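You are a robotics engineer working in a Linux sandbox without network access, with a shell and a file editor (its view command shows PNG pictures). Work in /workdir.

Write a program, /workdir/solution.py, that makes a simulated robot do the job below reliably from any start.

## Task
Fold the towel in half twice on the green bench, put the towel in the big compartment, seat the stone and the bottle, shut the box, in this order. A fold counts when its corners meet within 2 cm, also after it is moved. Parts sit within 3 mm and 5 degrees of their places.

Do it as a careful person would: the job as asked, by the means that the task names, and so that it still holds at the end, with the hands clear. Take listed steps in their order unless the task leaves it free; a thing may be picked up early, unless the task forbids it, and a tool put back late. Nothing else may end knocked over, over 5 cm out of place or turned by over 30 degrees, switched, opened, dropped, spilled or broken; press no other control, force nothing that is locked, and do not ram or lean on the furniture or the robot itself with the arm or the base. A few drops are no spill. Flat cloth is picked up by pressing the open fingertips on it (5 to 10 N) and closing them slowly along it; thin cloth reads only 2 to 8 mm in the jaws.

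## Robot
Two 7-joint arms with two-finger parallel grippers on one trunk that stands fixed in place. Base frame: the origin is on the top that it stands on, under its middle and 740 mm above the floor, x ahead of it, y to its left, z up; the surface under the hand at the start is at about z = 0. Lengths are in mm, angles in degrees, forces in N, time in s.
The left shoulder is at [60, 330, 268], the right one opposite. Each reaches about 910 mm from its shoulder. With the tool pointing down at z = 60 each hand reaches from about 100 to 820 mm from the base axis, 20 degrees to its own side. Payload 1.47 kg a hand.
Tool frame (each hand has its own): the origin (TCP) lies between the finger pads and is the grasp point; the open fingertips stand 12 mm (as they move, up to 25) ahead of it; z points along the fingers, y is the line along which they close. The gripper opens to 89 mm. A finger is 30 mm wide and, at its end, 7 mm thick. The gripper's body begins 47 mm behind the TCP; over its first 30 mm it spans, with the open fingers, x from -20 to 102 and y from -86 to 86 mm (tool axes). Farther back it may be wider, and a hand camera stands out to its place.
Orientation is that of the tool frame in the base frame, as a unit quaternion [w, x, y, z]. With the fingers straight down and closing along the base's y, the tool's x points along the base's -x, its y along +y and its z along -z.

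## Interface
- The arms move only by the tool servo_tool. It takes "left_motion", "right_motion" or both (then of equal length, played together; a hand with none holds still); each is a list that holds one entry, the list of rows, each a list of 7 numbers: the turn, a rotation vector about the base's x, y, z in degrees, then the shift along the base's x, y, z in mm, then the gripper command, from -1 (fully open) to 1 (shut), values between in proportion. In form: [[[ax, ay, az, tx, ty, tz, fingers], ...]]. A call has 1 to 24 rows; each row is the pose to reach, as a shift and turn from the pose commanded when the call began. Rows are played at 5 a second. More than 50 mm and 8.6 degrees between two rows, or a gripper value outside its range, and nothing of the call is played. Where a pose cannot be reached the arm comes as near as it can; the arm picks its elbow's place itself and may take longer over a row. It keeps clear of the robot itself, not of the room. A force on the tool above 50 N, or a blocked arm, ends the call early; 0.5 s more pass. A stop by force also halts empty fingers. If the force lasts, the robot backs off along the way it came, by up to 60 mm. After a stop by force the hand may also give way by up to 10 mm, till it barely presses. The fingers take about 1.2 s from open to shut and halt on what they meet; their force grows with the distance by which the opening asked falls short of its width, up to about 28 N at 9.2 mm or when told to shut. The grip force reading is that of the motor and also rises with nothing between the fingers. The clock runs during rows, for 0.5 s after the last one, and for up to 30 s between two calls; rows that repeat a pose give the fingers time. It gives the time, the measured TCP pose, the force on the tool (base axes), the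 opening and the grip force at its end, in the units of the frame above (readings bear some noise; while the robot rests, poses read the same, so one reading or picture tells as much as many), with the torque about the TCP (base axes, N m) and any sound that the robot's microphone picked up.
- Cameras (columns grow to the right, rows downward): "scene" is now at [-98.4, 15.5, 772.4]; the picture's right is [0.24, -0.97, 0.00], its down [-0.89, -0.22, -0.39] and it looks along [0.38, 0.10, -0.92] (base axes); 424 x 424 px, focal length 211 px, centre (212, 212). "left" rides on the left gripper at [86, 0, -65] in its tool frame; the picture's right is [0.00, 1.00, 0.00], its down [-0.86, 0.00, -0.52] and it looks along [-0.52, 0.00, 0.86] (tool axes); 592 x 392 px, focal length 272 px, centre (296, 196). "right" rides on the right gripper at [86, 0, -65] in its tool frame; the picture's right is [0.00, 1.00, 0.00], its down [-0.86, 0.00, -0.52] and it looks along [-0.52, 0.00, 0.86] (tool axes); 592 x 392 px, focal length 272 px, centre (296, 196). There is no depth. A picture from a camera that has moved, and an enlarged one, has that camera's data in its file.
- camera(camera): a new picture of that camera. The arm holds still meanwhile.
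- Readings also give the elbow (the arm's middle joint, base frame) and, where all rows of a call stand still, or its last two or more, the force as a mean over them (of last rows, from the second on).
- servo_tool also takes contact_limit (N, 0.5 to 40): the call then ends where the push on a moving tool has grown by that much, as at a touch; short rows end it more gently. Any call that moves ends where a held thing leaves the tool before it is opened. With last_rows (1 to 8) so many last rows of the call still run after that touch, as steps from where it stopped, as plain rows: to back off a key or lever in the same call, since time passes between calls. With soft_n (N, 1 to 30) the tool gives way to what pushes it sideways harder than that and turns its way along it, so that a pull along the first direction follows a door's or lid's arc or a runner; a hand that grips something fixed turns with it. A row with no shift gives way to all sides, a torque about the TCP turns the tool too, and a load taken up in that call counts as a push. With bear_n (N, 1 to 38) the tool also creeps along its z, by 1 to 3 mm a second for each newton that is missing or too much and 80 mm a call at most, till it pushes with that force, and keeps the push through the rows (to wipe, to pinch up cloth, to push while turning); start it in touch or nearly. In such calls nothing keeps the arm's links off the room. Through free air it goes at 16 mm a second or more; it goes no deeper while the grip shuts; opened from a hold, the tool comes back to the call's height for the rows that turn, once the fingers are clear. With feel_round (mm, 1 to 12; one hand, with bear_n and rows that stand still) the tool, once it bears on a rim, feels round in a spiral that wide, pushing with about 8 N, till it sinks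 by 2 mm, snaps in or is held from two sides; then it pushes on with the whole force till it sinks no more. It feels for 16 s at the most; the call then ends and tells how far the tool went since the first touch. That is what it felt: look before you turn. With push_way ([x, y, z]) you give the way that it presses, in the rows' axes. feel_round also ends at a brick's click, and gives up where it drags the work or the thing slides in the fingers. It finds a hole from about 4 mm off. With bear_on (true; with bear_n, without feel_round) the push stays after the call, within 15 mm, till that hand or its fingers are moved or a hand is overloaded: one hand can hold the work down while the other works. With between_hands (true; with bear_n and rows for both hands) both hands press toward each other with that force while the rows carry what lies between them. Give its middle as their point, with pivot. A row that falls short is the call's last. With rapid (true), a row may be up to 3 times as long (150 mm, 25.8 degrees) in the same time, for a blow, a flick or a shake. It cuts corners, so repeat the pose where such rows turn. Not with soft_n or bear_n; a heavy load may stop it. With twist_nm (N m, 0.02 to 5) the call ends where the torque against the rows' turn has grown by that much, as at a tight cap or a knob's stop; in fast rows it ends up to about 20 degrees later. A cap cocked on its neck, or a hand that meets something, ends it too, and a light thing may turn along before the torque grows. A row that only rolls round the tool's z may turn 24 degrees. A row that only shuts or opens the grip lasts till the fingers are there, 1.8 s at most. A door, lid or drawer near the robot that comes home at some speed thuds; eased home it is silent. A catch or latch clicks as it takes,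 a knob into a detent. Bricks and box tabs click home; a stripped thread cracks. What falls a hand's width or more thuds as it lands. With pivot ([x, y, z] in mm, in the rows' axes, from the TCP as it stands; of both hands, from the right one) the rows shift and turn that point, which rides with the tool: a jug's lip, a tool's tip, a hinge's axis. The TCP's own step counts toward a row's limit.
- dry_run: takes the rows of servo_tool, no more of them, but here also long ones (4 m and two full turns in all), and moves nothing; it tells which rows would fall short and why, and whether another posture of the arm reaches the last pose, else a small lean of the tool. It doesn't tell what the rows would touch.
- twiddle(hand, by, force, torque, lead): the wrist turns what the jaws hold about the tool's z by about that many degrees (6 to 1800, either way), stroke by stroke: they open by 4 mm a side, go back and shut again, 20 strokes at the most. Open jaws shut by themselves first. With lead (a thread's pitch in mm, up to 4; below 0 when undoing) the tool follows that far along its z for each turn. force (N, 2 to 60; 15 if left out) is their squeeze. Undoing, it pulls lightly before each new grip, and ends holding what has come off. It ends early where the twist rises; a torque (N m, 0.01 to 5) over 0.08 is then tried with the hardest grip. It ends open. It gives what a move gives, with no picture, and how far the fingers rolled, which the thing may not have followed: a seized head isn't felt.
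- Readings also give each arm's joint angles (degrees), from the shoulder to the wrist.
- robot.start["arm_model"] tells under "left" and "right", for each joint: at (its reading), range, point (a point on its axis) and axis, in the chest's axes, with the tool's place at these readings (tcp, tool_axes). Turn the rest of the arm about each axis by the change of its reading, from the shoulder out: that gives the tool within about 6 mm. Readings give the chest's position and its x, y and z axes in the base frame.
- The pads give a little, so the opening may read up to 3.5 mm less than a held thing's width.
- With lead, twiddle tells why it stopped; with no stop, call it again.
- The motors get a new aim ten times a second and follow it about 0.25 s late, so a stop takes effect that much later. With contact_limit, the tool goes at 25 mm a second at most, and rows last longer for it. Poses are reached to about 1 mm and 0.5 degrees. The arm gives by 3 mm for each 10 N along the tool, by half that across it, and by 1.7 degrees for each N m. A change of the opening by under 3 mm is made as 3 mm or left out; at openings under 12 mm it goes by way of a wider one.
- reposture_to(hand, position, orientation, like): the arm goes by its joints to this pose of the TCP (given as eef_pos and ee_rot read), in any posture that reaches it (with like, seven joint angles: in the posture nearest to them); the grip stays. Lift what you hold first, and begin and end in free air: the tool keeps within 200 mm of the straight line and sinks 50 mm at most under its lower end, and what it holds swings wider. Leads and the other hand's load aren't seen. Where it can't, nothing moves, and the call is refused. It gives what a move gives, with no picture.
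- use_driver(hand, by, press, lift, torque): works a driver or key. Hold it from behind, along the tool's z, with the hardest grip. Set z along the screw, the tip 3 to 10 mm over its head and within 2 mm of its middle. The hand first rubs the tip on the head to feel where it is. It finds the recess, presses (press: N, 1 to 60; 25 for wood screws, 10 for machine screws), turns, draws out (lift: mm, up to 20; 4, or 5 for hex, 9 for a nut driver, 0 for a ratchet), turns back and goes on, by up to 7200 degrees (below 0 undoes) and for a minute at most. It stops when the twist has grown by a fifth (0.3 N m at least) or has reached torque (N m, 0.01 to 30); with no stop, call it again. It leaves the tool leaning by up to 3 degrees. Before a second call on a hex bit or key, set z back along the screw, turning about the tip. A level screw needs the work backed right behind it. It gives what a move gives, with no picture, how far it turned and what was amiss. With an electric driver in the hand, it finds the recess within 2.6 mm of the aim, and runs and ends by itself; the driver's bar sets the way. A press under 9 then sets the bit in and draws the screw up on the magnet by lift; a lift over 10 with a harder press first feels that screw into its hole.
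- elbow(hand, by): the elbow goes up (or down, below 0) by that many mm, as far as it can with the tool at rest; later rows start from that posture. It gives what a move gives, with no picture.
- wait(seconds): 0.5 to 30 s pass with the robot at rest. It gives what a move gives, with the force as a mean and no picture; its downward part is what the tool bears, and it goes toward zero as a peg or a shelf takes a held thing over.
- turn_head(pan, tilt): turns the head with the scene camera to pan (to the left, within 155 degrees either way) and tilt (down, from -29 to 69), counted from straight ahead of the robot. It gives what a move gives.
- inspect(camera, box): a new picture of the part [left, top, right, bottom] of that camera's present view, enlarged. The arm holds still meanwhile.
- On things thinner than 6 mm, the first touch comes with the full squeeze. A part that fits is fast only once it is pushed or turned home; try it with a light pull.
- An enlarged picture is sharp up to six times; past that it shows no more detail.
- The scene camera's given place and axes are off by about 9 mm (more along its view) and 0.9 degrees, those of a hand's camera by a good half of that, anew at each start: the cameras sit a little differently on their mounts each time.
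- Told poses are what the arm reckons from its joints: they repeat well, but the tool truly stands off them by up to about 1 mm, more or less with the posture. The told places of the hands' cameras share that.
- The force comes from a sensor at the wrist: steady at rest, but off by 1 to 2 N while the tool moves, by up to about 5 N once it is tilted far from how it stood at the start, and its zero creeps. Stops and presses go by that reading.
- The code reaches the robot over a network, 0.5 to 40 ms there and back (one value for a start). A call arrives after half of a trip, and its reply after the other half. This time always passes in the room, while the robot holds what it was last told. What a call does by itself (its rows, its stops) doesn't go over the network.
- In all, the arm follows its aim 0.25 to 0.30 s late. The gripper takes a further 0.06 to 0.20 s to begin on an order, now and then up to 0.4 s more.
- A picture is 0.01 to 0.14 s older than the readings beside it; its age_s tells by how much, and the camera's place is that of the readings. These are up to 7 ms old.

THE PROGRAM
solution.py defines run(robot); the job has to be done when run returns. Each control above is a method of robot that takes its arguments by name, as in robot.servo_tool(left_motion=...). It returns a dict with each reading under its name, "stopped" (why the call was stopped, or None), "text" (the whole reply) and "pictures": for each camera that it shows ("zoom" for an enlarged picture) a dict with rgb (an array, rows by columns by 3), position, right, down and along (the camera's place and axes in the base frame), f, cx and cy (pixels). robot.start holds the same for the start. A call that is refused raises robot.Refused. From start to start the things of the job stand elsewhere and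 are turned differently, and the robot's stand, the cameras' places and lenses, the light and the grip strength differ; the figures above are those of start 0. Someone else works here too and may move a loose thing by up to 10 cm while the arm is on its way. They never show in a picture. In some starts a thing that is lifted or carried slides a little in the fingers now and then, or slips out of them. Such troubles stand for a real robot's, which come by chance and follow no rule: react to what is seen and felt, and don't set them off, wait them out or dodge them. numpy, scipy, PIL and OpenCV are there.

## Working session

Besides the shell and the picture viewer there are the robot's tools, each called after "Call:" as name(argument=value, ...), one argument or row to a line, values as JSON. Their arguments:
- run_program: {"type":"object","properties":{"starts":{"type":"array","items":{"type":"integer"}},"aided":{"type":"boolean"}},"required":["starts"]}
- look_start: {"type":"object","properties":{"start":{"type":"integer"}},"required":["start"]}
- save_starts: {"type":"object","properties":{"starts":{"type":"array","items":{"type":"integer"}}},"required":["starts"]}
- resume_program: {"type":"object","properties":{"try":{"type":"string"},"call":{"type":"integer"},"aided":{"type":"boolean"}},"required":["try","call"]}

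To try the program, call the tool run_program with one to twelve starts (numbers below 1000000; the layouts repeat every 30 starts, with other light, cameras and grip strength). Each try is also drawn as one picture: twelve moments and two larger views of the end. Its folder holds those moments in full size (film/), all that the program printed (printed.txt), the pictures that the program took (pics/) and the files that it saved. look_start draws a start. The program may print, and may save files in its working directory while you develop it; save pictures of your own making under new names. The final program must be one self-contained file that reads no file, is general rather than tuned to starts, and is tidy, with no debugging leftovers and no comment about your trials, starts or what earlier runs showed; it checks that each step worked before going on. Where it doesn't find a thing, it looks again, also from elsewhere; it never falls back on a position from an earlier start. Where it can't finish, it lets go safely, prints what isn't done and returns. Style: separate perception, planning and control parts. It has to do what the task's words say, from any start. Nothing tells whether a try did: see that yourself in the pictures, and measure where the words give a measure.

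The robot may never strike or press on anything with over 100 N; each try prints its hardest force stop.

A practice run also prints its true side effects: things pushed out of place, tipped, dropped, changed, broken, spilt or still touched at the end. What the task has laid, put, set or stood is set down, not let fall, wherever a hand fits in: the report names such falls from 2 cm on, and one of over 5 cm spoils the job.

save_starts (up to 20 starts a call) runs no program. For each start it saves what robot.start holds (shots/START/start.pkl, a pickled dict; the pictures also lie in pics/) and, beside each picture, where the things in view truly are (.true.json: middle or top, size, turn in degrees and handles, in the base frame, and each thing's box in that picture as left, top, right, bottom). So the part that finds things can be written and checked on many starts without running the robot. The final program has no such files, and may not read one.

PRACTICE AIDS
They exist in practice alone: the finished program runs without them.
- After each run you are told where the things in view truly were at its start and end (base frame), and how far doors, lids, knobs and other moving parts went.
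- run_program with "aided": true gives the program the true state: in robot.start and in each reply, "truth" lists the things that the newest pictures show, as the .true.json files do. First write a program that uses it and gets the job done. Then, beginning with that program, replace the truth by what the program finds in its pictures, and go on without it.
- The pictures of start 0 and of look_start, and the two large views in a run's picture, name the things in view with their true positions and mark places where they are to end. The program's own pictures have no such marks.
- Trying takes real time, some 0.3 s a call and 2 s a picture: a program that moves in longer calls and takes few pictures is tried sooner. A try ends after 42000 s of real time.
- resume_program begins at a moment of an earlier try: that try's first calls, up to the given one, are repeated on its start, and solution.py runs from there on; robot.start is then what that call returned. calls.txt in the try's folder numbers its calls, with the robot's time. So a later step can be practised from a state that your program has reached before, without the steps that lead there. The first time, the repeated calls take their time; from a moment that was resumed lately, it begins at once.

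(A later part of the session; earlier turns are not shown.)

```bash
cd /workdir && sed -n 1,330p src/g_strokes.py
```

```text
# ======================================================================================
# Planning: handling the towel
#
# Every step with the towel is a stroke. A pinch takes it up by a hem near a corner. In the
# air the other hand takes that corner by its faces, and the first one runs down the hem to
# the next corner. Held so, the towel is halved at a station on the bench. The second fold,
# the flip, bites one end and lays it on the other, and the stow bites all four layers there
# and takes them to the box. A spread draws the towel out when no corner lies free or a fold
# is spoilt; a shift slides it under pressed fingertips. The frame of a bite faces the way the
# jaws close, into the cloth. The twice folded towel is a stack; its frame lies at its four tips
# and faces the second fold. A jaw's state is its frame, then its height and its tilt.
# ======================================================================================

BITE_DEPTH, CORNER_ROOM, STACK_BITE = 15.0, 70.0, (25.0, 65.0)
PINCH_ROOM, PINCH_INSET, FLAP_LENGTH, CORNER_DEPTH = 50.0, 3.0, 30.0, 20.0
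HALF_SIDE, HOLDER_GRIP = TOWEL_SIDE / 2, (16.0, 19.5)
BERTH = {"stone": 50.0, "bottle": 80.0, "lid": 12.0}
TILTS = (0.0, 20.0, -20.0, 40.0, -40.0)
HOLDER_LEAN, RUNNER_LEAN, BANK, FLAP_SLANT = 50.0, 10.0, 40.0, 23.0


@dataclass(frozen=True)
class Jaw:
    """A hand at the towel with its camera to the left (side 1) or right (-1), and its wrist leaning to the other side.

    Its height is that of the lower corner of its fingertips.
    """
    hand: str
    side: int
    lean: float = 0.0

    def pose(self, state, opening=3.0):
        upright = tool_axes(state[..., 2] - 90 * self.side, 0.0, self.side * state[..., 4])
        axes, raised = upright @ turn(1, self.lean), 15 * np.sin(np.radians(self.lean))
        return Pose(at_height(state[..., :2], state[..., 3]) - raised * upright[..., 2] - tip_length(opening) * axes[..., 2], axes)


@dataclass(frozen=True)
class Rub:
    """How the fingertips go from a `first` to a `last` opening while they press on the cloth.

    The jaw goes ahead by the part `drift` of that change, and its rear finger stands lower by `heel`.
    `trim` is a tilt that makes up for how the hand is off level.
    """
    first: float
    last: float
    drift: float
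    heel: float
    force: float
    trim: float = 0.0

    @property
    def openings(self):
        return np.r_[[self.first] * 3, np.linspace(self.first, self.last, 11), self.last]

    def state(self, frames, opening, height=4.0):
        tilt = self.trim + np.degrees(np.arctan2(self.heel, max(opening + 7, 15)))
        return np.array([(*frame, height, tilt) for frame in placed(frames, self.drift * abs(opening - self.first))])


BITES = {"spread": Rub(42.0, 0.0, 0.2, 1.2, 8.0), "pinch": Rub(42.0, 0.0, 0.2, 0.3, 8.0),
         "flip": Rub(55.0, 0.0, 0.6, 2.0, 8.0), "stow": Rub(70.0, 0.0, 0.55, 4.0, 8.0), "shift": Rub(88.0, 88.0, 0.0, 0.0, 8.0)}
WIPES = {"flip": Rub(14.0, 88.0, 0.5, 5.0, 7.0), "stow": Rub(14.0, 80.0, -0.5, -5.0, 6.0)}
PAT = Rub(0.0, 0.0, 0.0, -3.2, 3.0)


@dataclass(frozen=True)
class Stroke:
    """`kind` is "pinch", "halve", "flip", "stow", "spread" or "shift".

    The jaws hold at `offsets` to the left of the station, or for a pinch to the left of the hem.
    """
    kind: str
    offsets: tuple
    width: float
    length: float = TOWEL_SIDE

    @property
    def side(self):
        return 1 if sum(self.offsets) >= 0 else -1

    @property
    def way(self):
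        """(along, height) of the jaws at the station, and for a flip their tilt."""
        if self.kind == "spread":
            return (self.length, 400.0), (self.length - 215.0, 115.0), (0.0, 7.0)
        if self.kind == "halve":
            return (-60.0, 380.0), (-60.0, 298.0), (75.0, 245.0), (225.0, 115.0), (160.0, 120.0), (100.0, 98.0), (45.0, 45.0), (15.0, 8.0)
        if self.kind == "flip":
            angles = np.linspace(0, np.pi, 21)
            return tuple(zip(34 + (self.length - 69) * (1 - np.cos(angles)) / 2, 8 + 4 * angles + 100 * np.sin(angles) ** 1.4,
                             np.interp(angles, (1.25, 2.35), (0.0, -35.0))))
        return (185.0, 215.0), (180.0, 150.0), (132.0, 108.0), (85.0, 72.0), (LAY + 11.0, 36.0), (LAY, 14.0)

    @property
    def lifts(self):
        """(along, aside, height) by which a bite is lifted for the towel to hang."""
        if self.kind == "pinch":
            return (20.0, 30.0 * self.side, 130.0), (50.0, 70.0 * self.side, 250.0), (60.0, 80.0 * self.side, 400.0)
        return ((60.0, 0.0, 55.0), (115.0, 0.0, 95.0), (115.0, 0.0, 215.0)) if self.kind == "stow" else ((20.0, 0.0, 160.0), (45.0, 0.0, 300.0))

    @property
    def release(self):
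        """How wide the jaws open to let go, and how far they go back and up meanwhile."""
        return {"flip": FLIP_RELEASE, "stow": (56.0, 28.0, 70.0), "halve": (14.0, 0.0, 0.0)}.get(self.kind, (58.0, 29.0, 0.0))

    @property
    def sheet(self):
        """The part of the bench that the cloth sweeps, in the station's frame."""
        first, last = (-25.0, self.length - 10) if self.kind == "spread" else (-25.0, 185.0)
        return Rect(np.array([(first + last) / 2, 0.0]), 0.0, (last - first, self.width))

    @property
    def stances(self):
        return [(Jaw(hand, side),) for hand in HANDS for side in (1, -1)]

    def frames(self, stations, along):
        return [placed(stations, along, offset) for offset in self.offsets]

    def state(self, station, along, height, tilt=0.0):
        return np.array([(*frame, height, tilt) for frame in self.frames(station, along)])

    def middle(self, station):
        """Where the middle of the towel comes to lie."""
        if self.kind == "flip":
            return placed(station, 0.75 * self.length, *self.offsets)[:2]
        return placed(station, self.sheet.centre[0], np.mean(self.offsets))[:2]

    def tips(self, station):
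        """Frames at which the towel's free corners come to lie, facing into the cloth."""
        if self.kind == "spread":
            return [placed(station, self.length + 30, 0.0, 180.0)]
        if self.kind == "halve":
            return [placed(station, 0.0, end * HALF_SIDE, -45 * end) for end in (1, -1)]
        return [placed(station, self.length, 0.0, 135 * self.side) if self.kind == "flip" else placed(station, 0.0, 0.0, 45 * self.side)]

    def next_holds(self, frames):
        """The holds that the towel may offer once this stroke has laid it at these stations."""
        if self.kind == "halve":
            return [flipping_hold(placed(frames, 0.0, end * HALF_SIDE, -90 * end), end) for end in (1, -1)]
        if self.kind == "flip":
            return [stowing_hold(*self.tips(frames), -self.side)]
        return pinching_holds(placed(frames, self.length - 30, 0.0, 180.0))


@dataclass
class Hold:
    """The frames of the bites for a stroke, a cost for how little it promises and, for a flip, its station."""
    stroke: Stroke
    bites: list
    cost: float = 0.0
    station: np.ndarray = None

    def moved(self, origin, goals):
        return replace(self, bites=[moved(bite, origin, goals) for bite in self.bites],
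                       station=None if self.station is None else moved(self.station, origin, goals))


HALVE, SPREAD = Stroke("halve", (126.0, -126.0), TOWEL_SIDE), Stroke("spread", (0.0,), HALF_SIDE, 325.0)
SHIFT = Stroke("shift", (0.0,), TOWEL_SIDE)


@dataclass
class Meeting:
    """The hands in the air: the `holder` takes a corner and holds it at `top`, the `runner` runs down the hem.

    The runner offers the corner with the pinched hem on top, so that it stands out from the fingertips as a flap,
    and banked, so that the rest of the hem falls clear of it. The flap is on the far side if `flap` is 1, else
    on the robot's; `roll` is the turn of the wrist that brings the hem on top, `swing` that of both hands about the vertical.
    """
    top: np.ndarray
    runner: str
    flap: int
    roll: float
    swing: float

    @classmethod
    def after(cls, pinch, jaw, top, swing):
        return cls(np.array(top), jaw.hand, -pinch.side * SIDES[jaw.hand], -180.0 * (pinch.side == jaw.side), swing)

    @property
    def holder(self):
        return other(self.runner)

    def pose(self, hand, out, down, lean, roll=0.0, swing=0.0):
        """A hand with its fingertips out to its own side and down from the top, and its wrist leaning to that side."""
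        bearing = 90 * SIDES[hand] + swing
        axes = tool_axes(bearing, lean) @ turn(2, SIDES[hand] * roll)
        return Pose(self.top + at_height(out * direction(bearing), -down) - tip_length(3.0) * axes[:, 2], axes)

    def offering(self, out, lean=85.0):
        return self.pose(self.runner, out, 20.0, lean, self.roll + self.flap * BANK, self.swing)

    def taking(self, away):
        """The holder with its pads on the corner of the flap, or `away` from it."""
        axes = self.offering(0.0).axes @ turn(2, self.roll) @ turn(0, 180 + SIDES[self.runner] * self.flap * FLAP_SLANT)
        return Pose(self.top - 20 * UP - (FLAP_LENGTH - CORNER_DEPTH + away + tip_length(3.0)) * axes[:, 2], axes)

    def holding(self, swing=0.0):
        """The holder with the hem towards the runner. The cloth curls to the flap's side, which `swing` makes up for."""
        return self.pose(self.holder, 0.0, 0.0, 20.0, swing=-self.flap * SIDES[self.runner] * swing)

    def running(self, out, down):
        return self.pose(self.runner, out, down, np.interp(down, (25.0, 90.0), (90.0, 80.0)))

    def margin(self, room):
        poses = {self.runner: (self.offering(0.0, 25.0), self.offering(0.0), self.offering(90.0), self.running(130.0, 30.0), self.running(70.0, 260.0)),
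                 self.holder: (self.taking(90.0), self.taking(0.0), self.holding())}
        postures = {hand: np.array([upright_posture(hand, pose) for pose in poses[hand]]) for hand in HANDS}
        return np.min([(room_gap(hand, joints, room.walls), 3 * joint_slack(joints), reach_slack(joints)) for hand in HANDS for joints in postures[hand]])

    def hangs(self):
        """The stances, states and postures in which the hands can hold the hem level once they have both of its corners."""
        for hands, facing in ((HANDS, 0.0), (HANDS[::-1], 180.0)):
            stance = tuple(Jaw(hand, side, HOLDER_LEAN if hand == self.holder else RUNNER_LEAN) for hand, side in zip(hands, (-1, 1)))
            state = HALVE.state(np.r_[self.top[:2], facing], 0.0, 400.0)
            starts = {self.holder: self.holding(), self.runner: self.running(30.0, 270.0)}
            joints = {jaw.hand: follow(jaw.hand, upright_posture(jaw.hand, starts[jaw.hand]), straight(starts[jaw.hand], jaw.pose(own)))[-1]
                      for jaw, own in zip(stance, state)}
            if min(map(joint_slack, joints.values())) > 8:
                yield stance, state, joints


def pinching_holds(tip, spread=90.0):
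    """The holds on the two hems of a corner. The frame `tip` faces between them; `spread` is the angle that they make."""
    return [Hold(Stroke("pinch", (way * PINCH_INSET,), 0.0), [placed(placed(tip, 0.0, 0.0, -way * spread / 2), PINCH_ROOM, way * PINCH_INSET)])
            for way in (1, -1)]


def flipping_hold(station, side, length=TOWEL_SIDE):
    """`station` faces from one pair of tips of the halved towel to the other, with the cloth on its left (side 1) or right."""
    offset = side * HALF_SIDE / 2
    return Hold(Stroke("flip", (offset,), HALF_SIDE, length), [placed(station, BITE_DEPTH, offset)], station=station)


def stowing_hold(tips, side):
    """`tips` faces from the four tips along the diagonal of a stack that has its cloth on the left (side 1) or right."""
    depth, offset = STACK_BITE[0], side * STACK_BITE[1]
    return Hold(Stroke("stow", (offset,), HALF_SIDE), [placed(placed(tips, 0.0, 0.0, -45 * side), depth, offset)])


def stack_at(bite, stroke):
    return placed(bite, -STACK_BITE[0], -stroke.offsets[0])


def plucking_holds(towel, cost=0.0):
    """Holds on the top layer alone, by which the towel falls open however it is folded."""
    points = [point for point in towel.prism.lattice(36) if towel.depth_inside(point) > 25] or [towel.prism.centre]
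    return [Hold(SPREAD, [np.r_[point, facing]], cost) for point in points for facing in range(0, 360, 45)]


def unfolding_holds(towel):
    """The holds that take a rumpled towel up by a corner, or else lay a corner free. A stroke costs about 40."""
    def bite(index):
        return placed(np.r_[towel.at(index), towel.inward(index)], BITE_DEPTH)

    def hem(index):
        """How likely the outline is an edge of the cloth's own there."""
        return towel.thinness(bite(index)) * (0.3 + 0.7 * towel.free.take(index, mode="wrap"))

    holds = [Hold(SPREAD, [bite(index)], 130 - 25 * hem(index)) for index in range(0, len(towel.outline), 30)]
    holds += plucking_holds(towel, 160.0)
    for corner in towel.corners:
        tip = np.sqrt(corner.merit) * towel.thinness(placed(corner.frame, 26.0))
        for hold in pinching_holds(corner.frame, corner.spread):
            way = hold.stroke.side
            flat = hem(corner.index + 35 * way) * np.sqrt(hem(corner.index + 60 * way)) * min(towel.smooth_run(corner.index, way) / 75, 1.0)
            holds.append(replace(hold, cost=170 * (1 - np.sqrt(tip * flat))))
            holds.append(Hold(SPREAD, [bite(corner.index + int(way * CORNER_ROOM))], 130 - 15 * (tip + hem(corner.index + int(way * CORNER_ROOM)))))
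    return holds


def folded_holds(towel, stroke, station):
    """The next holds on a towel that a stroke has folded at a station; none if its outline is not that of the fold."""
    middle = np.r_[towel.prism.centre, station[2] + wrap(towel.prism.yaw - station[2], 90.0)]
    size = np.ptp(np.percentile(towel.seen_from(middle), (8, 92), axis=0), axis=0)
    excess = size - (HALF_SIDE, stroke.width)
    note("folded?", excess, towel.area / size.prod())
    if (excess > 22).any() or (excess < -22).any() or not 0.9 < towel.area / size.prod() < 1.06:
        return []
    if stroke.kind == "flip":
        return [stowing_hold(towel.square_corner(placed(middle, size[0] / 2, -stroke.side * size[1] / 2, 135 * stroke.side)), -stroke.side)]
    tips = {end: towel.square_corner(placed(middle, -size[0] / 2, end * size[1] / 2, -45 * end))[:2] for end in (1, -1)}
    holds = [flipping_hold(np.r_[tips[end], heading(tips[-end] - tips[end])], end, norm(tips[1] - tips[-1])) for end in tips]
    return [replace(hold, bites=[placed(bite, np.median(towel.edge(bite, (-15, 15))[:, 0]) + BITE_DEPTH) for bite in hold.bites]) for hold in holds]


def arm_margin(hand, joints, room, opening):
    """How far a working arm is from its limits and from the room."""
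    tool = arm_chain(hand, joints)[2]
    prisms = [prism for prism in (*room.prisms.values(), *FEET[:2], *FEET[4:]) if (tool.point[..., 2] < prism.height + 100).any()]
    points = gripper_points(opening)
    from_shoulder = (norm(arm_spheres(hand, joints) - SHOULDER[other(hand)]) - SPHERE_RADII).min(-1)
    return np.min([3 * (joint_slack(joints) - 3), reach_slack(joints) - 3, room_gap(hand, joints, room.walls) - 13,
                   3 * things_gap(tool, points, prisms), things_gap(tool, points, FEET[2:4]) - 21,
                   np.nan_to_num(from_shoulder - 148), 2 * np.nan_to_num(80 - np.abs(joints[..., 4]))], axis=0)


def pair_margin(joints):
    """How far the working arms are from each other, or the one from the resting other."""
    gap = arms_gap({**{hand: resting_posture(hand) for hand in HANDS}, **joints})
    return 5 * (gap - 4) if len(joints) == 2 else 2 * (gap - 33)


def poise(stance, frames, height, tilts, room, opening=3.0):
    """Tilts each jaw at its frames so as to give its arm most room. Returns the states, the margins and the windings.

    A winding counts the full turns by which a wrist differs from its jaw's facing; it cannot change on the way.
    """
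    frames = np.array(frames)
    states = np.concatenate([frames, np.broadcast_to([height, 0.0], frames.shape[:2] + (2,))], -1)
    joints, margins = np.full(frames.shape[:2] + (7,), np.nan), np.full(frames.shape[:2], -99.0)
    for (index, jaw), tilt in itertools.product(enumerate(stance), tilts):
        tight = np.flatnonzero((margins[index] < 25) & (margins[:index] > 0).all(0))
        trial = upright_posture(jaw.hand, jaw.pose(np.c_[states[index, tight, :4], np.full(len(tight), tilt)], opening))
        tight, trial = tight[np.isfinite(trial[:, 0])], trial[np.isfinite(trial[:, 0])]
        margin = arm_margin(jaw.hand, trial, room, opening)
        better = margin > margins[index, tight] + 4
        states[index, tight[better], 4] = tilt
        joints[index, tight[better]], margins[index, tight[better]] = trial[better], margin[better]
    margin = np.minimum(margins.min(0), pair_margin({jaw.hand: postures for jaw, postures in zip(stance, joints)}))
    return states, margin, windings(stance, states, joints)


def windings(stance, states, joints):
    turns = [(posture[..., 0] - posture[..., 6] - state[..., 2] + 90 * jaw.side + 180) / 360
             for jaw, state, posture in zip(stance, states, joints)]
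    return np.nan_to_num(np.round(turns)).astype(int)
```

```bash
cd /workdir && sed -n 330,622p src/g_strokes.py; cat dev/t7.py
```

```text
    return np.nan_to_num(np.round(turns)).astype(int)


def tightness(margin):
    """The cost of working with so little room."""
    return np.where(margin > 0, 100 / (np.clip(margin, 0, 40) + 4), np.inf)


def glide(states, step):
    """Closely spaced states of the jaws through the given ones; two jaws turn about their middle."""
    rows = []
    for start, goal in zip(states, states[1:]):
        turned = (goal - start)[:, 2].mean()
        middles = start[:, :2].mean(0), goal[:, :2].mean(0)
        spokes = start[:, :2] - middles[0], (goal[:, :2] - middles[1]) @ turn(2, turned)[:2, :2]
        length = norm((goal - start)[:, [0, 1, 3]].mean(0)) + abs(np.radians(turned)) * norm(spokes).max() + norm(spokes[1] - spokes[0]).max()
        for part in np.linspace(0, 1, int(max(length / step, norm((goal - start)[:, [2, 4]]).max() / 7)) + 2)[1:]:
            state = start + (goal - start) * part
            state[:, :2] = state[:, :2].mean(0) + (spokes[0] + (spokes[1] - spokes[0]) * part) @ turn(2, -turned * part)[:2, :2]
            rows.append(state)
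    return np.array(rows)


def way_margin(stance, joints, states, room, opening=3.0):
    """The least margin of the arms as they follow the jaws through these states."""
    rows = glide(states, 45.0)
    postures = {jaw.hand: follow(jaw.hand, joints[jaw.hand], jaw.pose(rows[:, index], opening)) for index, jaw in enumerate(stance)}
    return min([pair_margin(postures).min()] + [arm_margin(hand, postures[hand], room, opening).min() for hand in postures])


def postures_at(stance, state):
    return {jaw.hand: upright_posture(jaw.hand, jaw.pose(own)) for jaw, own in zip(stance, state)}


@dataclass
class Course:
    """A planned stroke: the jaws' states from the bite till they hang at the station, and from there till they let go.

    A pinch ends at a `meeting` of the hands, from which the course `sequel` goes on.
    """
    stroke: Stroke
    stance: tuple
    station: np.ndarray
    carry: list
    lay: list
    cost: float
    meeting: Meeting = None
    sequel: "Course" = None

    def sweeps(self, towel, points):
        """How far points lie from the part of the bench that the towel and the jaws pass over."""
        spots = [towel.outline, self.stance[0].pose(self.carry[0][0]).outward(gripper_points(56.0))[:36, :2]]
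        sheet, ring = [placed(self.station, *corner)[:2] for corner in self.stroke.sheet.corners()], direction(np.arange(0, 360, 45))
        if self.stroke.kind == "flip":
            spots.append(self.stance[0].pose(self.lay[-1][0]).outward(gripper_points(FULL_OPENING))[:42, :2])
        elif self.stroke.kind == "stow":
            spots.append(stack_at(self.carry[0][0], self.stroke)[:2] + 50 * ring)
        elif self.stroke is SHIFT:
            spots += [moved(at_height(point, 0.0), self.carry[0][0, :3], glide(self.carry + self.lay, 40.0)[:, 0, :3])[:, :2]
                      for point in towel.outline[::20]]
        elif self.stroke is SPREAD:
            spots += [self.carry[-2][0, :2] + 45 * ring, sheet]
        elif self.stroke is HALVE:
            spots = [sheet]
        elif self.meeting:
            spots.append(self.meeting.top[:2] + 40 * ring)
        hull = cv2.convexHull(np.concatenate(spots).astype(np.float32))[:, 0]
        normals = -left_of(unit(np.roll(hull, -1, 0) - hull))
        gaps = (points @ normals.T - (hull * normals).sum(1)).max(-1)
        return np.minimum(gaps, self.sequel.sweeps(towel, points)) if self.sequel else gaps


def spanned(state, span):
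    """The state of two jaws with them that far apart."""
    middle = state[:, :2].mean(0)
    return np.c_[middle + unit(state[:, :2] - middle) * span / 2, state[:, 2:]]


def halving_states(course, station, grips):
    """The jaws' states on the way of a halving, for fingertips that hold at (depth, inset) from their corners."""
    states = []
    for key, planned, slope in zip(HALVE.way, [course.carry[-1], *course.lay], (90, 90, 100, 135, 95, 55, 25, 0)):
        keys = [key + (depth - 12.0) * direction(-slope) for depth, _ in grips]
        states.append(np.array([(*placed(station, along, side * (HALF_SIDE - inset)), height, own[4])
                                for (along, height), (_, inset), side, own in zip(keys, grips, (1, -1), planned)]))
    return states


def compartment_of(box):
    return replace(COMPARTMENT, centre=box.pose.outward(at_height(COMPARTMENT.centre, 0.0))[:2], yaw=box.yaw)


class StrokePlanner:
    """Finds for a hold the hands and the station from which the later strokes can be made too."""

    SHIFTING, IN_THE_WAY = 16.0, {"stone": 5.0, "bottle": 5.0, "lid": 8.0}

    def __init__(self, room, box):
        room = room.without("towel", *SEATS)
        self.box, self.compartment, self.room = box.prism, compartment_of(box), room.with_open_box()
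        self.grid = Grid(room.bench.centre, np.ptp(room.bench.corners(), axis=0) / 2 + 60, 8.0)
        self.clearance = room.clearance(self.grid.points)
        self.frames, self.stations, self.meetings = {}, {}, {}

    def _meeting(self, pinch, jaw):
        """Where the hands meet after a pinch: with room for the arms, and over a clear part of the bench."""
        if (pinch, jaw) not in self.meetings:
            meetings = [Meeting.after(pinch, jaw, (x, y, 480.0), swing)
                        for x, y, swing in itertools.product((350, 385, 420), range(-120, 121, 60), (0.0, 14.0, -14.0))]
            self.meetings[pinch, jaw] = min(meetings, key=lambda meeting: tightness(meeting.margin(self.room) / 1.5)
                                            - min(self.room.clearance(meeting.top[:2]), 120) / 60)
        return self.meetings[pinch, jaw]

    @staticmethod
    def _sheets(stroke, frames):
        return np.stack([placed(frames, *point)[..., :2] for point in stroke.sheet.lattice(50)], -2)

    def _free_frames(self, stroke):
        """The stations at which the cloth has room, how much, and the cost of the strokes that would follow."""
        if stroke.kind == "stow":
            middles = np.array([(*self.compartment.centre, self.compartment.yaw + turned) for turned in range(0, 360, 90)])
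            return placed(middles, -64.0, -68.0 * stroke.side), np.full(4, 99.0), np.zeros(4)
        frames = np.array(list(itertools.product(range(0, 680, 22), range(-506, 507, 22), range(0, 360, 15))), float)
        middles = placed(frames, stroke.sheet.centre[0])[:, :2]
        frames = frames[np.max([norm(middles - SHOULDER[hand][:2]) for hand in HANDS], axis=0) < 760]
        margins = self.grid.read(self.clearance, self._sheets(stroke, frames), -99.0).min(1)
        free = np.flatnonzero(margins > 0)
        free = free[np.linspace(0, len(free) - 1, min(len(free), 2500)).astype(int)]
        onward = np.array([self._costs(hold) for hold in stroke.next_holds(frames[free])])
        onward = np.minimum(onward - onward.min(initial=999.0), 2 * self.SHIFTING)
        return frames[free], margins[free], onward.min(0)

    def _workable(self, stroke, stance):
        """The stations at which a stance can make a stroke, their costs and the hands' difference in winding."""
        if stroke not in self.frames:
            self.frames[stroke] = self._free_frames(stroke)
        if (stroke, stance) not in self.stations:
            (frames, margins, onward), first = self.frames[stroke], None
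            for key in ((stroke.way[-1][0] - stroke.release[1], 45.0), *stroke.way[::-1]):
                _, margin, winding = self._poise_at(stroke, stance, frames, key)
                first = winding if first is None else first
                keep = (margin > 0) & (winding == first).all(0)
                frames, margins, onward, first = frames[keep], np.minimum(margins, margin)[keep], onward[keep], first[:, keep]
            if stroke.kind == "stow" and len(frames):
                onward = self._passing(stance, [(placed(frames, 12.0, stroke.side * aside), height, -12.0, 3.0) for aside, height in ((4, 12), (-25, 75))])
            self.stations[stroke, stance] = frames, tightness(margins) + onward, first[0] - first[-1]
        return self.stations[stroke, stance]

    def _poise_at(self, stroke, stance, frames, key):
        along, height = key
        tilts, opening = (TILTS, 3.0) if height > 50 else ({"spread": TILTS[:3], "halve": (20.0, 5.0), "stow": (0.0,)}[stroke.kind], 30.0)
        return poise(stance, stroke.frames(frames, along), height, tilts, self.room, opening)

    def _passing(self, stance, keys):
        """What it costs a hand to pass one (frames, height, tilt, opening) after another."""
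        _, margins, turns = zip(*(poise(stance, [frames], height, [tilt], self.room, opening) for frames, height, tilt, opening in keys))
        return tightness(np.min(margins, axis=0) * (np.ptp(turns, axis=0)[0] == 0))

    def _taking(self, hold, stance):
        """For holds with arrays of frames: the jaws' first states, and what it costs a stance to make the stroke."""
        stroke = hold.stroke
        bitten, margin, winding = poise(stance, hold.bites, 0.0, TILTS[:1], self.room, BITES[stroke.kind].first + 6)
        if stroke.kind == "flip":
            keys = [(BITE_DEPTH, 0.0, 0.0, 60.0), (stroke.length - 25, 0.0, 0.0, 70.0)] + [(*key, 30.0) for key in stroke.way[10::5]]
            return [bitten], self._passing(stance, [(placed(hold.station, along, *stroke.offsets), *rest) for along, *rest in keys])
        states = [bitten]
        for *place, height in stroke.lifts:
            lifted, good = bitten.copy(), margin > 0
            lifted[:, good], high, high_winding = poise(stance, [placed(hold.bites[0][good], *place)], height, TILTS, self.room)
            margin[good] = np.where((high_winding == winding[:, good]).all(0), np.minimum(margin[good], high), 0.0)
            states.append(lifted)
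        laying = 0.0 if stroke.kind == "pinch" else self._workable(stroke, stance)[1].min(initial=np.inf)
        feeling = self._passing(stance, [(placed(stack_at(hold.bites[0], stroke), -12.0), 0.0, -12.0, 3.0)]) / 2 if stroke.kind == "stow" else 0.0
        return states, tightness(margin) + laying + feeling

    def _costs(self, hold):
        """For holds with arrays of frames: the cost of the stroke in the best stance, and after a flip that of stowing."""
        costs = np.min([self._taking(hold, stance)[1] for stance in hold.stroke.stances], axis=0)
        if hold.stroke.kind == "flip":
            costs += np.minimum(self._costs(*hold.stroke.next_holds(hold.station)), 3 * self.SHIFTING)
        return costs

    def onward(self, stroke, stance, carry, joints, loose, dread=1.0):
        """The best course for jaws that start from these postures and first pass the states `carry`, or None.

        `dread` weighs the cost of having loose things in the way.
        """
        frames, costs, twists = self._workable(stroke, stance)
        winding, sheets = windings(stance, carry[0], [joints[jaw.hand] for jaw in stance]), self._sheets(stroke, frames)
        costs = np.where(twists == winding[0] - winding[-1], costs + norm(frames[:, :2] - carry[0][0, :2]) / 150, np.inf)
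        for name, prism in loose.items():
            costs += dread * self.IN_THE_WAY[name] * (prism.distance(sheets).min(-1, initial=999) < BERTH[name])
        for _ in range(12):
            if not np.isfinite(costs).any():
                break
            best = costs.argmin()
            keys = [self._poise_at(stroke, stance, frames[best:best + 1], key) for key in stroke.way]
            unwind = 360.0 * (keys[0][2][0, 0] - winding[0])
            lay = [states[:, 0] + [0, 0, unwind, 0, 0] for states, _, _ in keys]
            middle = glide([carry[-1], lay[0]], 10.0)
            middle = middle[len(middle) // 2]
            middle[:, 3] = lay[0][:, 3]
            leaving = np.c_[placed(lay[-1], -stroke.release[1]), lay[-1][:, 3:] + [60.0, 0]]
            for pull in (0.0, 0.3, 0.6):
                via = middle + np.r_[pull * ((420.0, 0.0) - middle[:, :2].mean(0)), 0, 0, 0]
                if way_margin(stance, joints, [*carry, via, *lay, leaving], self.room) > 0:
                    return Course(stroke, stance, frames[best] + [0, 0, unwind], [*carry, via, lay[0]], lay[1:], costs[best])
            costs[(norm(frames[:, :2] - frames[best, :2]) < 40) & (np.abs(wrap(frames[:, 2] - frames[best, 2])) < 20)] = np.inf
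        return None

    def halving(self, meeting, loose):
        """The best course on from a meeting of the hands, or None."""
        courses = [self.onward(HALVE, stance, [state], joints, loose) for stance, state, joints in meeting.hangs()]
        return min(filter(None, courses), key=lambda course: course.cost, default=None)

    def _course(self, hold, stance, carry, loose):
        joints = postures_at(stance, carry[0])
        if hold.stroke.kind == "pinch":
            meeting = self._meeting(hold.stroke, *stance)
            sequel = way_margin(stance, joints, carry, self.room) > 0 and self.halving(meeting, loose)
            return sequel and Course(hold.stroke, stance, sequel.station, carry, [], sequel.cost, meeting, sequel)
        if hold.stroke.kind != "flip":
            return self.onward(hold.stroke, stance, carry, joints, loose)
        states = carry + [hold.stroke.state(hold.station, *key) for key in hold.stroke.way]
        if way_margin(stance, joints, states[::3] + states[-1:], self.room) > 0:
            return Course(hold.stroke, stance, hold.station, states[:17], states[17:], 0.0)
        return None

    def _shifts(self, hold, towel):
        """Courses that slide the towel to where a hold can be taken with room to spare."""
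        if towel.overlaps(self.box):
            return
        start = np.r_[towel.prism.centre, hold.bites[0][2]]
        steps = np.array(list(itertools.product(range(-360, 361, 30), range(-360, 361, 30), range(-180, 181, 18))), float)
        rim = at_height(towel.outline[::30], 0.0)
        first, midway, last = (-np.min([self.grid.read(self.clearance, moved(point, start, start + part * steps), -99.0) for point in rim], axis=0)
                               for part in (0.0, 0.5, 1.0))
        allowed = 30.0 if hold.stroke.kind in ("spread", "pinch") else -5.0
        keep = (midway < np.maximum(1.5 * allowed, first + 5)) & (last < allowed) & (norm(steps) > 40)
        steps, costs = steps[keep], (norm(steps[:, :2]) / 40 + np.abs(steps[:, 2]) / 12 + 0.2 * (midway.clip(0) + (last + 10).clip(0)))[keep]
        for slip in ((0, 0, 0), (18, 18, 12), (-18, -18, 12), (18, -18, -12), (-18, 18, -12)):
            costs = costs + self._costs(hold.moved(start, start + steps + slip)).clip(max=90.0 if any(slip) else np.inf) / 5
            keep = np.argsort(costs)[:min(np.isfinite(costs).sum(), 600)]
            steps, costs = steps[keep], costs[keep]
        for stance, turned in itertools.product(SHIFT.stances, (0.0, 45.0, -45.0)) if len(steps) else ():
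            totals = costs + abs(turned) / 10 + self._passing(stance, [(start + part * steps + [0, 0, turned], 0.0, 0.0, FULL_OPENING) for part in (0, 0.5, 1)])
            states = [np.r_[start + part * steps[totals.argmin()] + [0, 0, turned], 0.0, 0.0][None] for part in (0, 1)]
            if np.isfinite(totals.min()) and way_margin(stance, postures_at(stance, states[0]), states, self.room, FULL_OPENING) > 0:
                yield Course(SHIFT, stance, states[1][0, :3], states[:1], states[1:], hold.cost + totals.min())

    def courses(self, holds, towel, loose, shifts_made):
        """Courses for these holds or towards them, the most promising first. `loose` has the things that can be put aside."""
        options = []
        for stroke in {hold.stroke for hold in holds}:
            group = [hold for hold in holds if hold.stroke == stroke]
            joined = Hold(stroke, list(np.swapaxes([hold.bites for hold in group], 0, 1)), station=np.array([hold.station for hold in group]))
            takings = [self._taking(joined, stance) for stance in stroke.stances]
            later = np.nan_to_num(self._costs(joined)) - np.nan_to_num(np.min([costs for _, costs in takings], axis=0))
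            for stance, (carry, costs) in zip(stroke.stances, takings):
                options += [(group[index].cost + costs[index] + later[index], group[index], stance, [states[:, index] for states in carry])
                            for index in np.flatnonzero(np.isfinite(costs))]
        shifting = self.SHIFTING * (1 + shifts_made)
        options += [(hold.cost + shifting + 15, hold, None, None) for hold in sorted(holds, key=lambda hold: hold.cost)[:4]]
        while options:
            options.sort(key=lambda option: -option[0])
            cost, hold, stance, carry = options.pop()
            if hold is None:
                yield carry
            elif stance is None:
                options += [(course.cost + shifting, None, None, course) for course in self._shifts(hold, towel)]
            elif course := self._course(hold, stance, carry, loose):
                yield replace(course, cost=cost)


def plan_approach(course, room):
    """The posture just over the bite, or None if the arm cannot get there."""
    (jaw,), opening = course.stance, BITES[course.stroke.kind].first
    joints, idle = upright_posture(jaw.hand, jaw.pose(course.carry[0][0] + [0, 0, 0, 85.0, 0])), resting_posture(other(jaw.hand))
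    refused = any(arm == jaw.hand and np.abs(joints - posture).max() < 2 for arm, posture in room.refused)
    if refused or min(arm_margin(jaw.hand, joints, room, opening), pair_margin({jaw.hand: joints})) <= 0:
        return None
    route = find_route(jaw.hand, resting_posture(jaw.hand), joints, lambda trial: posture_gap(jaw.hand, trial, room, idle, opening), room)
    return joints if route else None


def plan_parking(thing, course, towel, room):
    """A carry that takes a thing out of a course's way, and as far as can be out of the reach that the hands share."""
    def cost_of(points):
        shared = np.max([norm(points - SHOULDER[hand][:2]) for hand in HANDS], axis=0).min(1)
        return 0.3 * (850 - shared).clip(0) + 3 * (BERTH[thing.name] + 25 - course.sweeps(towel, points).min(1)).clip(0)

    carries = (plan_carry(thing, goals, costs, room) for goals, costs in free_poses(thing, room, cost_of))
    return next((carry for carry in carries if carry), None)
import sys,glob,re,pickle,numpy as np
sys.path.insert(0,'/workdir/dev'); import lib; from lib import *
lib.LAY=30.; lib.FLIP_RELEASE=(50,0,0); lib.note=lambda *a:0
np.set_printoptions(precision=1,suppress=True,linewidth=200)
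for d in sorted(glob.glob('/workdir/runs/187_start*')):
    L=[int(l[1:].split()[0]) for l in open(d+'/log.txt') if 'TOWEL seen flip' in l]
    if not L: continue
    S=pickle.load(open(f'{d}/s{L[0]:03d}.pkl','rb')); bench=Rect(**S['bench']); things={n:Thing(n,Pose(**p)) for n,p in S['things'].items()}
    def get(c):
        v=pickle.load(open(f'{d}/v{c:03d}.pkl','rb'))
        return np.array([t for t in v['truth'] if t['name']=='towel'][0]['own_corners']),View(v['pic'],v['mount']),v
    T=Towel([get(c)[1] for c in S['views']],bench); p,n=S['wall']
    room=Room(bench,[(p+20*n,n)],{k:t.prism for k,t in things.items()},[]); P=StrokePlanner(room,things['box'])
    H=folded_holds(T,Stroke(**S['stroke'][0]),S['stroke'][1]); h=H[0]
    c=next(P.courses(H,T,{},0))
    o=[]
    for tag in ('released','wiped2'):
        l=[l for l in open(d+'/log.txt') if 'TOWEL '+tag in l][-1]; K,V,_=get(int(l[1:].split()[0]))
        st=np.array([l for l in open(d+'/log.txt') if "COURSE Stroke(kind='stow'" in l][0].split(']] [')[1].strip('] \n').split(),float); s=h.stroke.side
        Tb=Towel([V],bench,9.,'box'); R=Rect(st[:2],st[2],(0,0)); k=R.inward(K)*[1,s]
        try: o.append(R.inward(Tb.square_corner(placed(st,-70,-60*s,45*s)))*[1,s]-k.min(0))
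        except Trouble: o.append(None)
    print(d[-7:],[P._workable(h.stroke,s)[1] for s in h.stroke.stances],c.stroke.kind,round(c.cost,1),*o)
```

```bash
cd /workdir && cat src/h_control.py
```

```text
# ======================================================================================
# Control
# ======================================================================================

def persist(step, tries):
    """Repeats a step, which looks anew each time, till it goes through."""
    for tries_left in range(tries - 1, -1, -1):
        try:
            return step()
        except Trouble:
            if not tries_left:
                raise


class Arms:
    """Moves the arms and keeps the last readings and the commanded poses."""

    ROWS_PER_CALL = 21

    def __init__(self, robot):
        self.robot = robot
        self.reply = robot.start
        self.aim = {hand: self.pose(hand) for hand in HANDS}
        self.opening = {hand: min(self.width(hand) + 0.1, FULL_OPENING) for hand in HANDS}
        self.refused = []

    def pose(self, hand):
        w, x, y, z = self.reply[f"{hand}_ee_rot"]
        return Pose(np.array(self.reply[f"{hand}_eef_pos"], float), Rotation.from_quat([x, y, z, w]).as_matrix())

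    def joints(self, hand):
        return np.array(self.reply[f"{hand}_joint angles"], float) * JOINT_SIGNS[hand]

    def width(self, hand):
        return float(self.reply[f"{hand}_grip_width"])

    def holds_cloth(self, hand):
        return self.opening[hand] < 1 and self.width(hand) > 0.8

    def force(self, hand):
        return np.array(self.reply[f"{hand}_wrist_force"], float)

    def load(self, hand):
        """The force on the tool and the moment about its origin, in N and N mm."""
        return np.array([self.reply[f"{hand}_wrist_force"], self.reply[f"{hand}_moment"]], float) * [[1], [1000]]

    def _rows(self, hand, poses, openings):
        """The rows for these poses; a hand that has fallen behind catches up over several of them."""
        aim, last, rows = self.aim[hand], self.aim[hand], []
        for pose, opening in zip(poses, openings):
            shift, swing = pose.point - last.point, turn_vector(pose.axes @ last.axes.T)
            part = 1 / max(1.0, norm(shift) / 49.0, norm(swing) / 8.5)
            last = Pose(last.point + part * shift, turn_matrix(part * swing) @ last.axes)
            rows.append([*turn_vector(last.axes @ aim.axes.T), *(last.point - aim.point), np.clip(1 - 2 * opening / FULL_OPENING, -1, 1)])
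        return [np.array(rows).tolist()]

    def play(self, paths, openings=None, lenient=False, **options):
        """Plays a list of poses for each given hand. Returns whether a touch that was asked for ended it.

        With `lenient` the hands go on when something leaves their fingers or they fall a little short of a pose.
        """
        count = max(len(path) for path in paths.values())
        paths = {hand: list(path) + [path[-1]] * (count - len(path)) for hand, path in paths.items()}
        grips = {hand: np.broadcast_to((openings or self.opening)[hand], count) for hand in paths}
        first = 0
        while first < count:
            part = slice(first, min(first + self.ROWS_PER_CALL, count))
            motions = {f"{hand}_motion": self._rows(hand, paths[hand][part], grips[hand][part]) for hand in paths}
            try:
                self.reply = self.robot.servo_tool(**motions, **options)
            except self.robot.Refused as refusal:
                raise Trouble(f"a move was refused: {refusal}")
            stopped = self.reply["stopped"] or ""
            hitch = re.search(r"row (\d+).*left the tool", stopped) if stopped else re.search(r"out of reach.*?row (\d+)", self.reply["text"])
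            first = min(first + max(int(hitch[1]), 1), part.stop) if hitch else part.stop
            for hand in paths:
                self.opening[hand] = float(grips[hand][first - 1])
                lost = stopped or hitch or "bear_n" in options or "soft_n" in options
                self.aim[hand] = self.pose(hand) if lost else paths[hand][first - 1]
            if "as much as was asked" in stopped or "feel_round" in options:
                return True
            near = all(norm(self.pose(hand).point - paths[hand][first - 1].point) < (80 if stopped else 30) for hand in paths)
            if (stopped or hitch) and not (lenient and hitch and near):
                raise Trouble(stopped or "out of reach")
        return False

    def move(self, goals, step=45.0, settle=0, **options):
        """Takes the given hands on straight ways to their goals, all arriving together."""
        count = max(len(straight(self.aim[hand], goal, step)) for hand, goal in goals.items())
        return self.play({hand: straight(self.aim[hand], goal, count=count) + [goal] * settle
                          for hand, goal in goals.items()}, **options)

    def shift(self, hand, shift, **options):
        return self.move({hand: self.aim[hand].shifted(shift)}, **options)

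    def settle(self, hand, goal):
        """Moves to `goal` and takes up what the arm falls short of it."""
        self.move({hand: goal}, settle=1)
        pose = self.pose(hand)
        self.move({hand: Pose(2 * goal.point - pose.point, goal.axes @ pose.axes.T @ goal.axes)}, settle=1)

    def grip(self, openings, rows=1):
        ramps = {hand: np.linspace(self.opening[hand], opening, rows + 1)[1:] for hand, opening in openings.items()}
        self.play({hand: [self.aim[hand]] * rows for hand in openings}, ramps, lenient=True)

    def open(self, hand):
        if self.opening[hand] < FULL_OPENING - 0.5:
            self.grip({hand: FULL_OPENING})

    def reposture(self, hand, joints):
        pose = arm_chain(hand, joints)[2]
        x, y, z, w = Rotation.from_matrix(pose.axes).as_quat()
        try:
            self.reply = self.robot.reposture_to(hand=hand, position=pose.point.tolist(), orientation=[w, x, y, z],
                                                 like=(joints * JOINT_SIGNS[hand]).tolist())
        except self.robot.Refused as refusal:
            self.refused.append((hand, joints))
            raise Trouble(f"a posture was refused: {refusal}")
        arrived = norm(self.pose(hand).point - pose.point) < 4.0
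        self.aim[hand] = pose if arrived else self.pose(hand)
        if self.reply["stopped"] or not arrived:
            raise Trouble(self.reply["stopped"] or "the arm did not reach its posture")

    def wait(self, seconds):
        self.reply = self.robot.wait(seconds=seconds)


class Eyes:
    """Takes the pictures and learns how the cameras sit on their mounts."""

    def __init__(self, arms):
        self.arms = arms
        self.mounts = {name: [] for name in (*HANDS, "scene")}
        self.last = {}

    def _view(self, name, picture):
        mount = np.median(self.mounts[name], axis=0) if self.mounts[name] else np.zeros(6)
        return View(picture, mount, self.last[name].bench_tint if name in self.last else None)

    def look(self, name):
        view = self._view(name, self.arms.robot.camera(camera=name)["pictures"][name])
        if name in HANDS and self.arms.width(name) > FULL_OPENING - 1 and len(self.mounts[name]) < 7:
            mount = hand_camera_mount(view, self.arms.pose(name), self.arms.width(name))
            if mount is not None:
                self.mounts[name].append(mount)
                view = view.mounted(np.median(self.mounts[name], axis=0))
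        self.last[name] = view
        return view

    def turn_head(self, pan, tilt):
        self.arms.reply = self.arms.robot.turn_head(pan=float(pan), tilt=tilt)
        return self.look("scene")

    def enlarge(self, name, points):
        """A new picture of that part of a camera's last view in which these points lie."""
        whole = self.last[name]
        pixels, size = whole.project(points), np.array(whole.rgb.shape[1::-1])
        sides = size * min((np.ptp(pixels, axis=0) / size).max(), 1.0)
        first = ((pixels.min(0) + pixels.max(0) - sides) / 2).clip(0, size - sides)
        box = [int(value) for value in (*first, *(first + sides))]
        return self._view(name, self.arms.robot.inspect(camera=name, box=box)["pictures"]["zoom"])


class Workplace:
    """Keeps what is known about the bench and takes the hands safely about it."""

    def __init__(self, robot):
        self.arms = Arms(robot)
        self.eyes = Eyes(self.arms)
        self.bench = self.wall = self.towel = None
        self.things = {}

    @property
    def room(self):
        prisms = {name: thing.prism for name, thing in self.things.items()}
        if self.towel is not None:
            prisms["towel"] = self.towel.prism
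        point, normal = self.wall
        return Room(self.bench, [(point + normal * (20.0 if self.eyes.mounts["scene"] else 50.0), normal)], prisms,
                    self.arms.refused)

    def _route(self, hand, joints, load=None):
        arms = self.arms
        room = self.room.without(load.name) if load else self.room
        points = arms.pose(hand).inward(load.skin) if load else None

        def gap_of(postures):
            return posture_gap(hand, postures, room, arms.joints(other(hand)), arms.width(hand), points)

        route = find_route(hand, arms.joints(hand), joints, gap_of, room)
        if route is None:
            arms.refused.append((hand, joints))
            raise Trouble(f"no clear way for the {hand} arm")
        return route

    def go(self, hand, joints, load=None):
        if np.abs(joints - self.arms.joints(hand)).max() > 1.0:
            for posture in self._route(hand, joints, load):
                self.arms.reposture(hand, posture)

    @staticmethod
    def _posture(hand, pose):
        joints = upright_posture(hand, pose)
        if joint_slack(joints) < 0:
            raise Trouble(f"the {hand} arm cannot take that pose")
        return joints

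    def travel(self, hand, pose, load=None):
        self.go(hand, self._posture(hand, pose), load)

    def steer(self, hand, pose):
        """Like `travel`, but slowly and with the tool led all along its way."""
        route = [self.arms.joints(hand), *self._route(hand, self._posture(hand, pose))]
        if len(route) > 2: note("STEER detour", hand, np.round(route))
        way = np.concatenate([np.linspace(start, goal, int(norm(goal - start) / 7) + 2)[1:] for start, goal in zip(route, route[1:])])
        self.arms.play({hand: [arm_chain(hand, joints)[2] for joints in way] + [pose] * 2}, lenient=True)

    def rise(self, *hands):
        """Takes the hands up from the bench, round whatever part of the robot is over them."""
        for _ in range(3):
            low = {hand: self.arms.aim[hand].at(125.0) for hand in hands if self.arms.aim[hand].point[2] < 115.0}
            try:
                return low and self.arms.move(low)
            except Trouble:
                for hand in low:
                    self._give_way(hand)

    def rest(self, *hands):
        """Takes the hands out of the way; where one is in the other's way, it parts them first."""
        self.rise(*hands)
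        order = sorted(hands, key=lambda hand: norm(self.arms.aim[hand].point - SHOULDER[hand]))
        for tries_left in range(5, -1, -1):
            try:
                for hand in order:
                    self.go(hand, resting_posture(hand))
                return
            except Trouble:
                self.arms.refused[:] = [(arm, joints) for arm, joints in self.arms.refused if (joints != resting_posture(arm)).any()]
                if not tries_left:
                    raise
                self._give_way(hand)
                order = [other(hand), hand]

    def _give_way(self, hand):
        """Rights a hand and shifts it a little, the way that gives its arm the most room."""
        arms, aim = self.arms, self.arms.aim[hand]
        axes = turn_matrix(35 * np.cross(UP, aim.axes[:, 2])) @ aim.axes
        goals = [Pose(aim.point + 40 * unit(way), axes) for way in itertools.product((-1, 0, 1), (-1, 0, 1), (0, 1))]
        postures = np.array([follow(hand, arms.joints(hand), [goal])[0] for goal in goals])
        margins = np.minimum(arm_margin(hand, postures, self.room.without("towel").with_open_box(), arms.width(hand)),
                             arms_gap({hand: postures, other(hand): arms.joints(other(hand))}) - 33)
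        with contextlib.suppress(Trouble):
            arms.move({hand: goals[margins.argmax()]}, step=15.0, lenient=True)

    def _aim_camera(self, target, distance, avoid=None):
        """Points a hand's camera at a target from well away from the point `avoid`. Returns the hand, or None."""
        for hand in sorted(HANDS * 2, key=lambda hand: abs(norm(target - SHOULDER[hand]) - 480)):
            joints = looking_posture(hand, target, distance, self.room, self.arms.joints(hand), avoid)
            if joints is not None:
                self.rest(other(hand))
                self.rise(hand)
                with contextlib.suppress(Trouble):
                    self.go(hand, joints)
                    self.arms.open(hand)
                    return hand
        self.rest(*HANDS)
        self.overlook()
        return None

    def overlook(self):
        return self.eyes.turn_head(self.bench.centre[1] / 15 if self.bench else 0.0, 62.0)

    def look_at(self, target, distance=340.0, avoid=None):
        hand = self._aim_camera(target, distance, avoid)
        return self.eyes.look(hand) if hand else self.eyes.enlarge("scene", target + drum(200, 0, 40))

    def scan(self, points, distance):
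        """Three enlarged pictures of some points from a row of places, and then one of all that is round them."""
        arms, target = self.arms, (points.min(0) + points.max(0)) / 2
        hand = self._aim_camera(target, distance) or self._aim_camera(target, 400.0)
        if hand is None:
            raise Trouble("no hand gets a look at the towel")
        whole, start = self.eyes.look(hand), arms.aim[hand]
        shifts = np.linspace(-0.38, 0.38, 11)[:, None] * distance * start.axes[:, 1]
        ends = []
        for way in (shifts[5::-1], shifts[5:]):
            postures = follow(hand, arms.joints(hand), [start.shifted(shift) for shift in way])
            gaps = posture_gap(hand, postures, self.room, arms.joints(other(hand)))
            ends.append(way[np.cumprod(np.minimum(posture_margin(hand, postures, self.room), gaps - 10)[1:] > 0).sum()])
        views = []
        for shift in np.linspace(*ends, 3)[[0, 2, 1]]:
            arms.move({hand: start.shifted(shift)}, settle=2, lenient=True)
            views.append(self.eyes.enlarge(hand, points - shift))
        return views + [whole]

    def _note(self, views, names):
        """Notes where the views show the named things."""
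        found = [find_thing(view, name, self.bench) for view in views for name in names]
        for thing, _ in sorted(found, key=lambda match: -match[1]):
            if thing and thing.name not in self.things and all(
                    known.prism.distance(thing.centre) > 0 for known in self.things.values()):
                self.things[thing.name] = turn_insert_ahead(views, thing) if thing.name == "box" else thing

    def search(self, names, looks):
        """Looks for things anew: with the head, then with the hands wherever the bare bench has not been seen."""
        for name in names:
            self.things.pop(name, None)
        self.rest(*HANDS)
        self.overlook()
        views = overview = [self.eyes.enlarge("scene", at_height(self.bench.outward((along, 0.0)), 0.0) + drum(330, 0, 40))
                            for along in (-290.0, 0.0, 290.0)]
        unseen = replace(self.bench, size=np.subtract(self.bench.size, 60)).lattice(20)
        for looks_left in range(looks, -1, -1):
            self._note(views, [name for name in names if name not in self.things])
            for view in views:
                points = at_height(unseen, 0.0)
                unseen = unseen[(view.sample(view.material("bench"), view.project(points)) < 0.5) | (view.pixel_size(points) > 2.4)]
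            hidden = unseen[self.room.without("towel").clearance(unseen) > 12]
            if set(names) <= set(self.things) or not len(hidden) or not looks_left:
                break
            near = norm(hidden[:, None] - hidden) < 130
            spot = hidden[near[near.sum(1).argmax()]].mean(0)
            views = [self.look_at(at_height(spot, 0.0))]
            unseen = unseen[norm(unseen - spot) > 110]
        return overview

    def measure(self, name):
        """Looks at a thing from near by; searches the bench, the box and the lid if it is not where it was."""
        if name not in self.things or not self.look_round(self.things[name]):
            last = self.things.get(name)
            self.search([name], 10)
            guesses = [self.things[name]] if name in self.things else []
            guesses += [Thing(name, standing(prism.centre, last.yaw if last else 0.0))
                        for prism in self.room.without(name, "stone", "bottle").prisms.values()]
            if not any(self.look_round(guess) for guess in guesses):
                raise Trouble(f"the {name} was not found")
        return self.things[name]

    def look_round(self, guess):
        """Looks for a thing near a guess, from two sides if need be. Returns whether it is found."""
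        name, target = guess.name, at_height(guess.centre, 20.0)
        distance = 340.0 if name in ("box", "lid") else 270.0
        views = []
        for _ in range(2):
            views.append(self.look_at(target, distance, views[0].pose.point if views else None))
            if self.recognise(views[-1], guess):
                return True
        thing = name != "box" and locate_roughly(views, name, guess.centre, guess.yaw)
        if thing:
            self.things[name] = thing
        return bool(thing)

    def recognise(self, view, guess):
        """Notes where a view shows a thing lying on the bare bench near a guess. Returns whether it does."""
        name = guess.name
        thing, support = fit_thing([view], name, (*guess.centre, guess.yaw), standing if guess.upright else lying)
        if support < 0.6 or not looks_right(view, thing):
            thing, _ = find_thing(view, name, disc(guess.centre, 250.0))
        others = self.room.without(name, "towel", "stone", "bottle").prisms.values() if name != "box" else ()
        if thing is None or any(prism.distance(thing.prism.lattice(20)).min() < -6 for prism in others):
            return False
        self.things[name] = turn_insert_ahead([view], thing) if name == "box" else thing
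        return True

    def find_towel(self, near=None):
        """Looks at the towel till nearly all of its outline has been seen against the bench, and then scans it."""
        if near is None:
            self.rest(*HANDS)
            near = Towel([self.overlook()], self.bench).prism.centre
        views = []
        for _ in range(3):
            views.append(self.look_at(at_height(near, 0.0), 500.0, views[-1].pose.point if views else None))
            self.towel = Towel(views, self.bench)
            if (~self.towel.free).sum() < 60:
                break
            near = (self.towel.prism.centre + self.towel.outline[~self.towel.free].mean(0)) / 2
        self._note(views, [name for name in SEATS if name not in self.things])
        rim = self.towel.outline + 25 * unit(self.towel.outline - self.towel.prism.centre)
        distance = np.clip(1.15 * norm(np.array(self.towel.prism.size)), 360.0, 500.0)
        self.towel = Towel(self.scan(at_height(rim, 5.0), distance) + views * (len(views) > 1), self.bench)
        return self.towel

    def _learn_mount(self, hand):
        """Shows a hand's camera its open fingers before one background after another."""
        self.arms.open(hand)
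        for wrist in (0.0, 100.0, -100.0, 50.0, -50.0):
            if len(self.eyes.mounts[hand]) < 3:
                self.go(hand, np.r_[resting_posture(hand)[:6], wrist])
                self.eyes.look(hand)
        self.rest(hand)

    def survey(self):
        self.bench, self.wall = find_bench(self.overlook())
        self.rest(*HANDS)
        for hand in HANDS:
            self._learn_mount(hand)
        self.bench, self.wall = find_bench(self.overlook())
        overview = self.search(["box", "lid"], 5)
        self.eyes.mounts["scene"] = [scene_camera_mount(overview, [self.measure("lid"), self.measure("box")])]
        self.eyes.last["scene"] = self.eyes.last["scene"].mounted(self.eyes.mounts["scene"][0])
        self.bench, self.wall = find_bench(self.eyes.last["scene"])
        self.search(["stone", "bottle"], 5)
```

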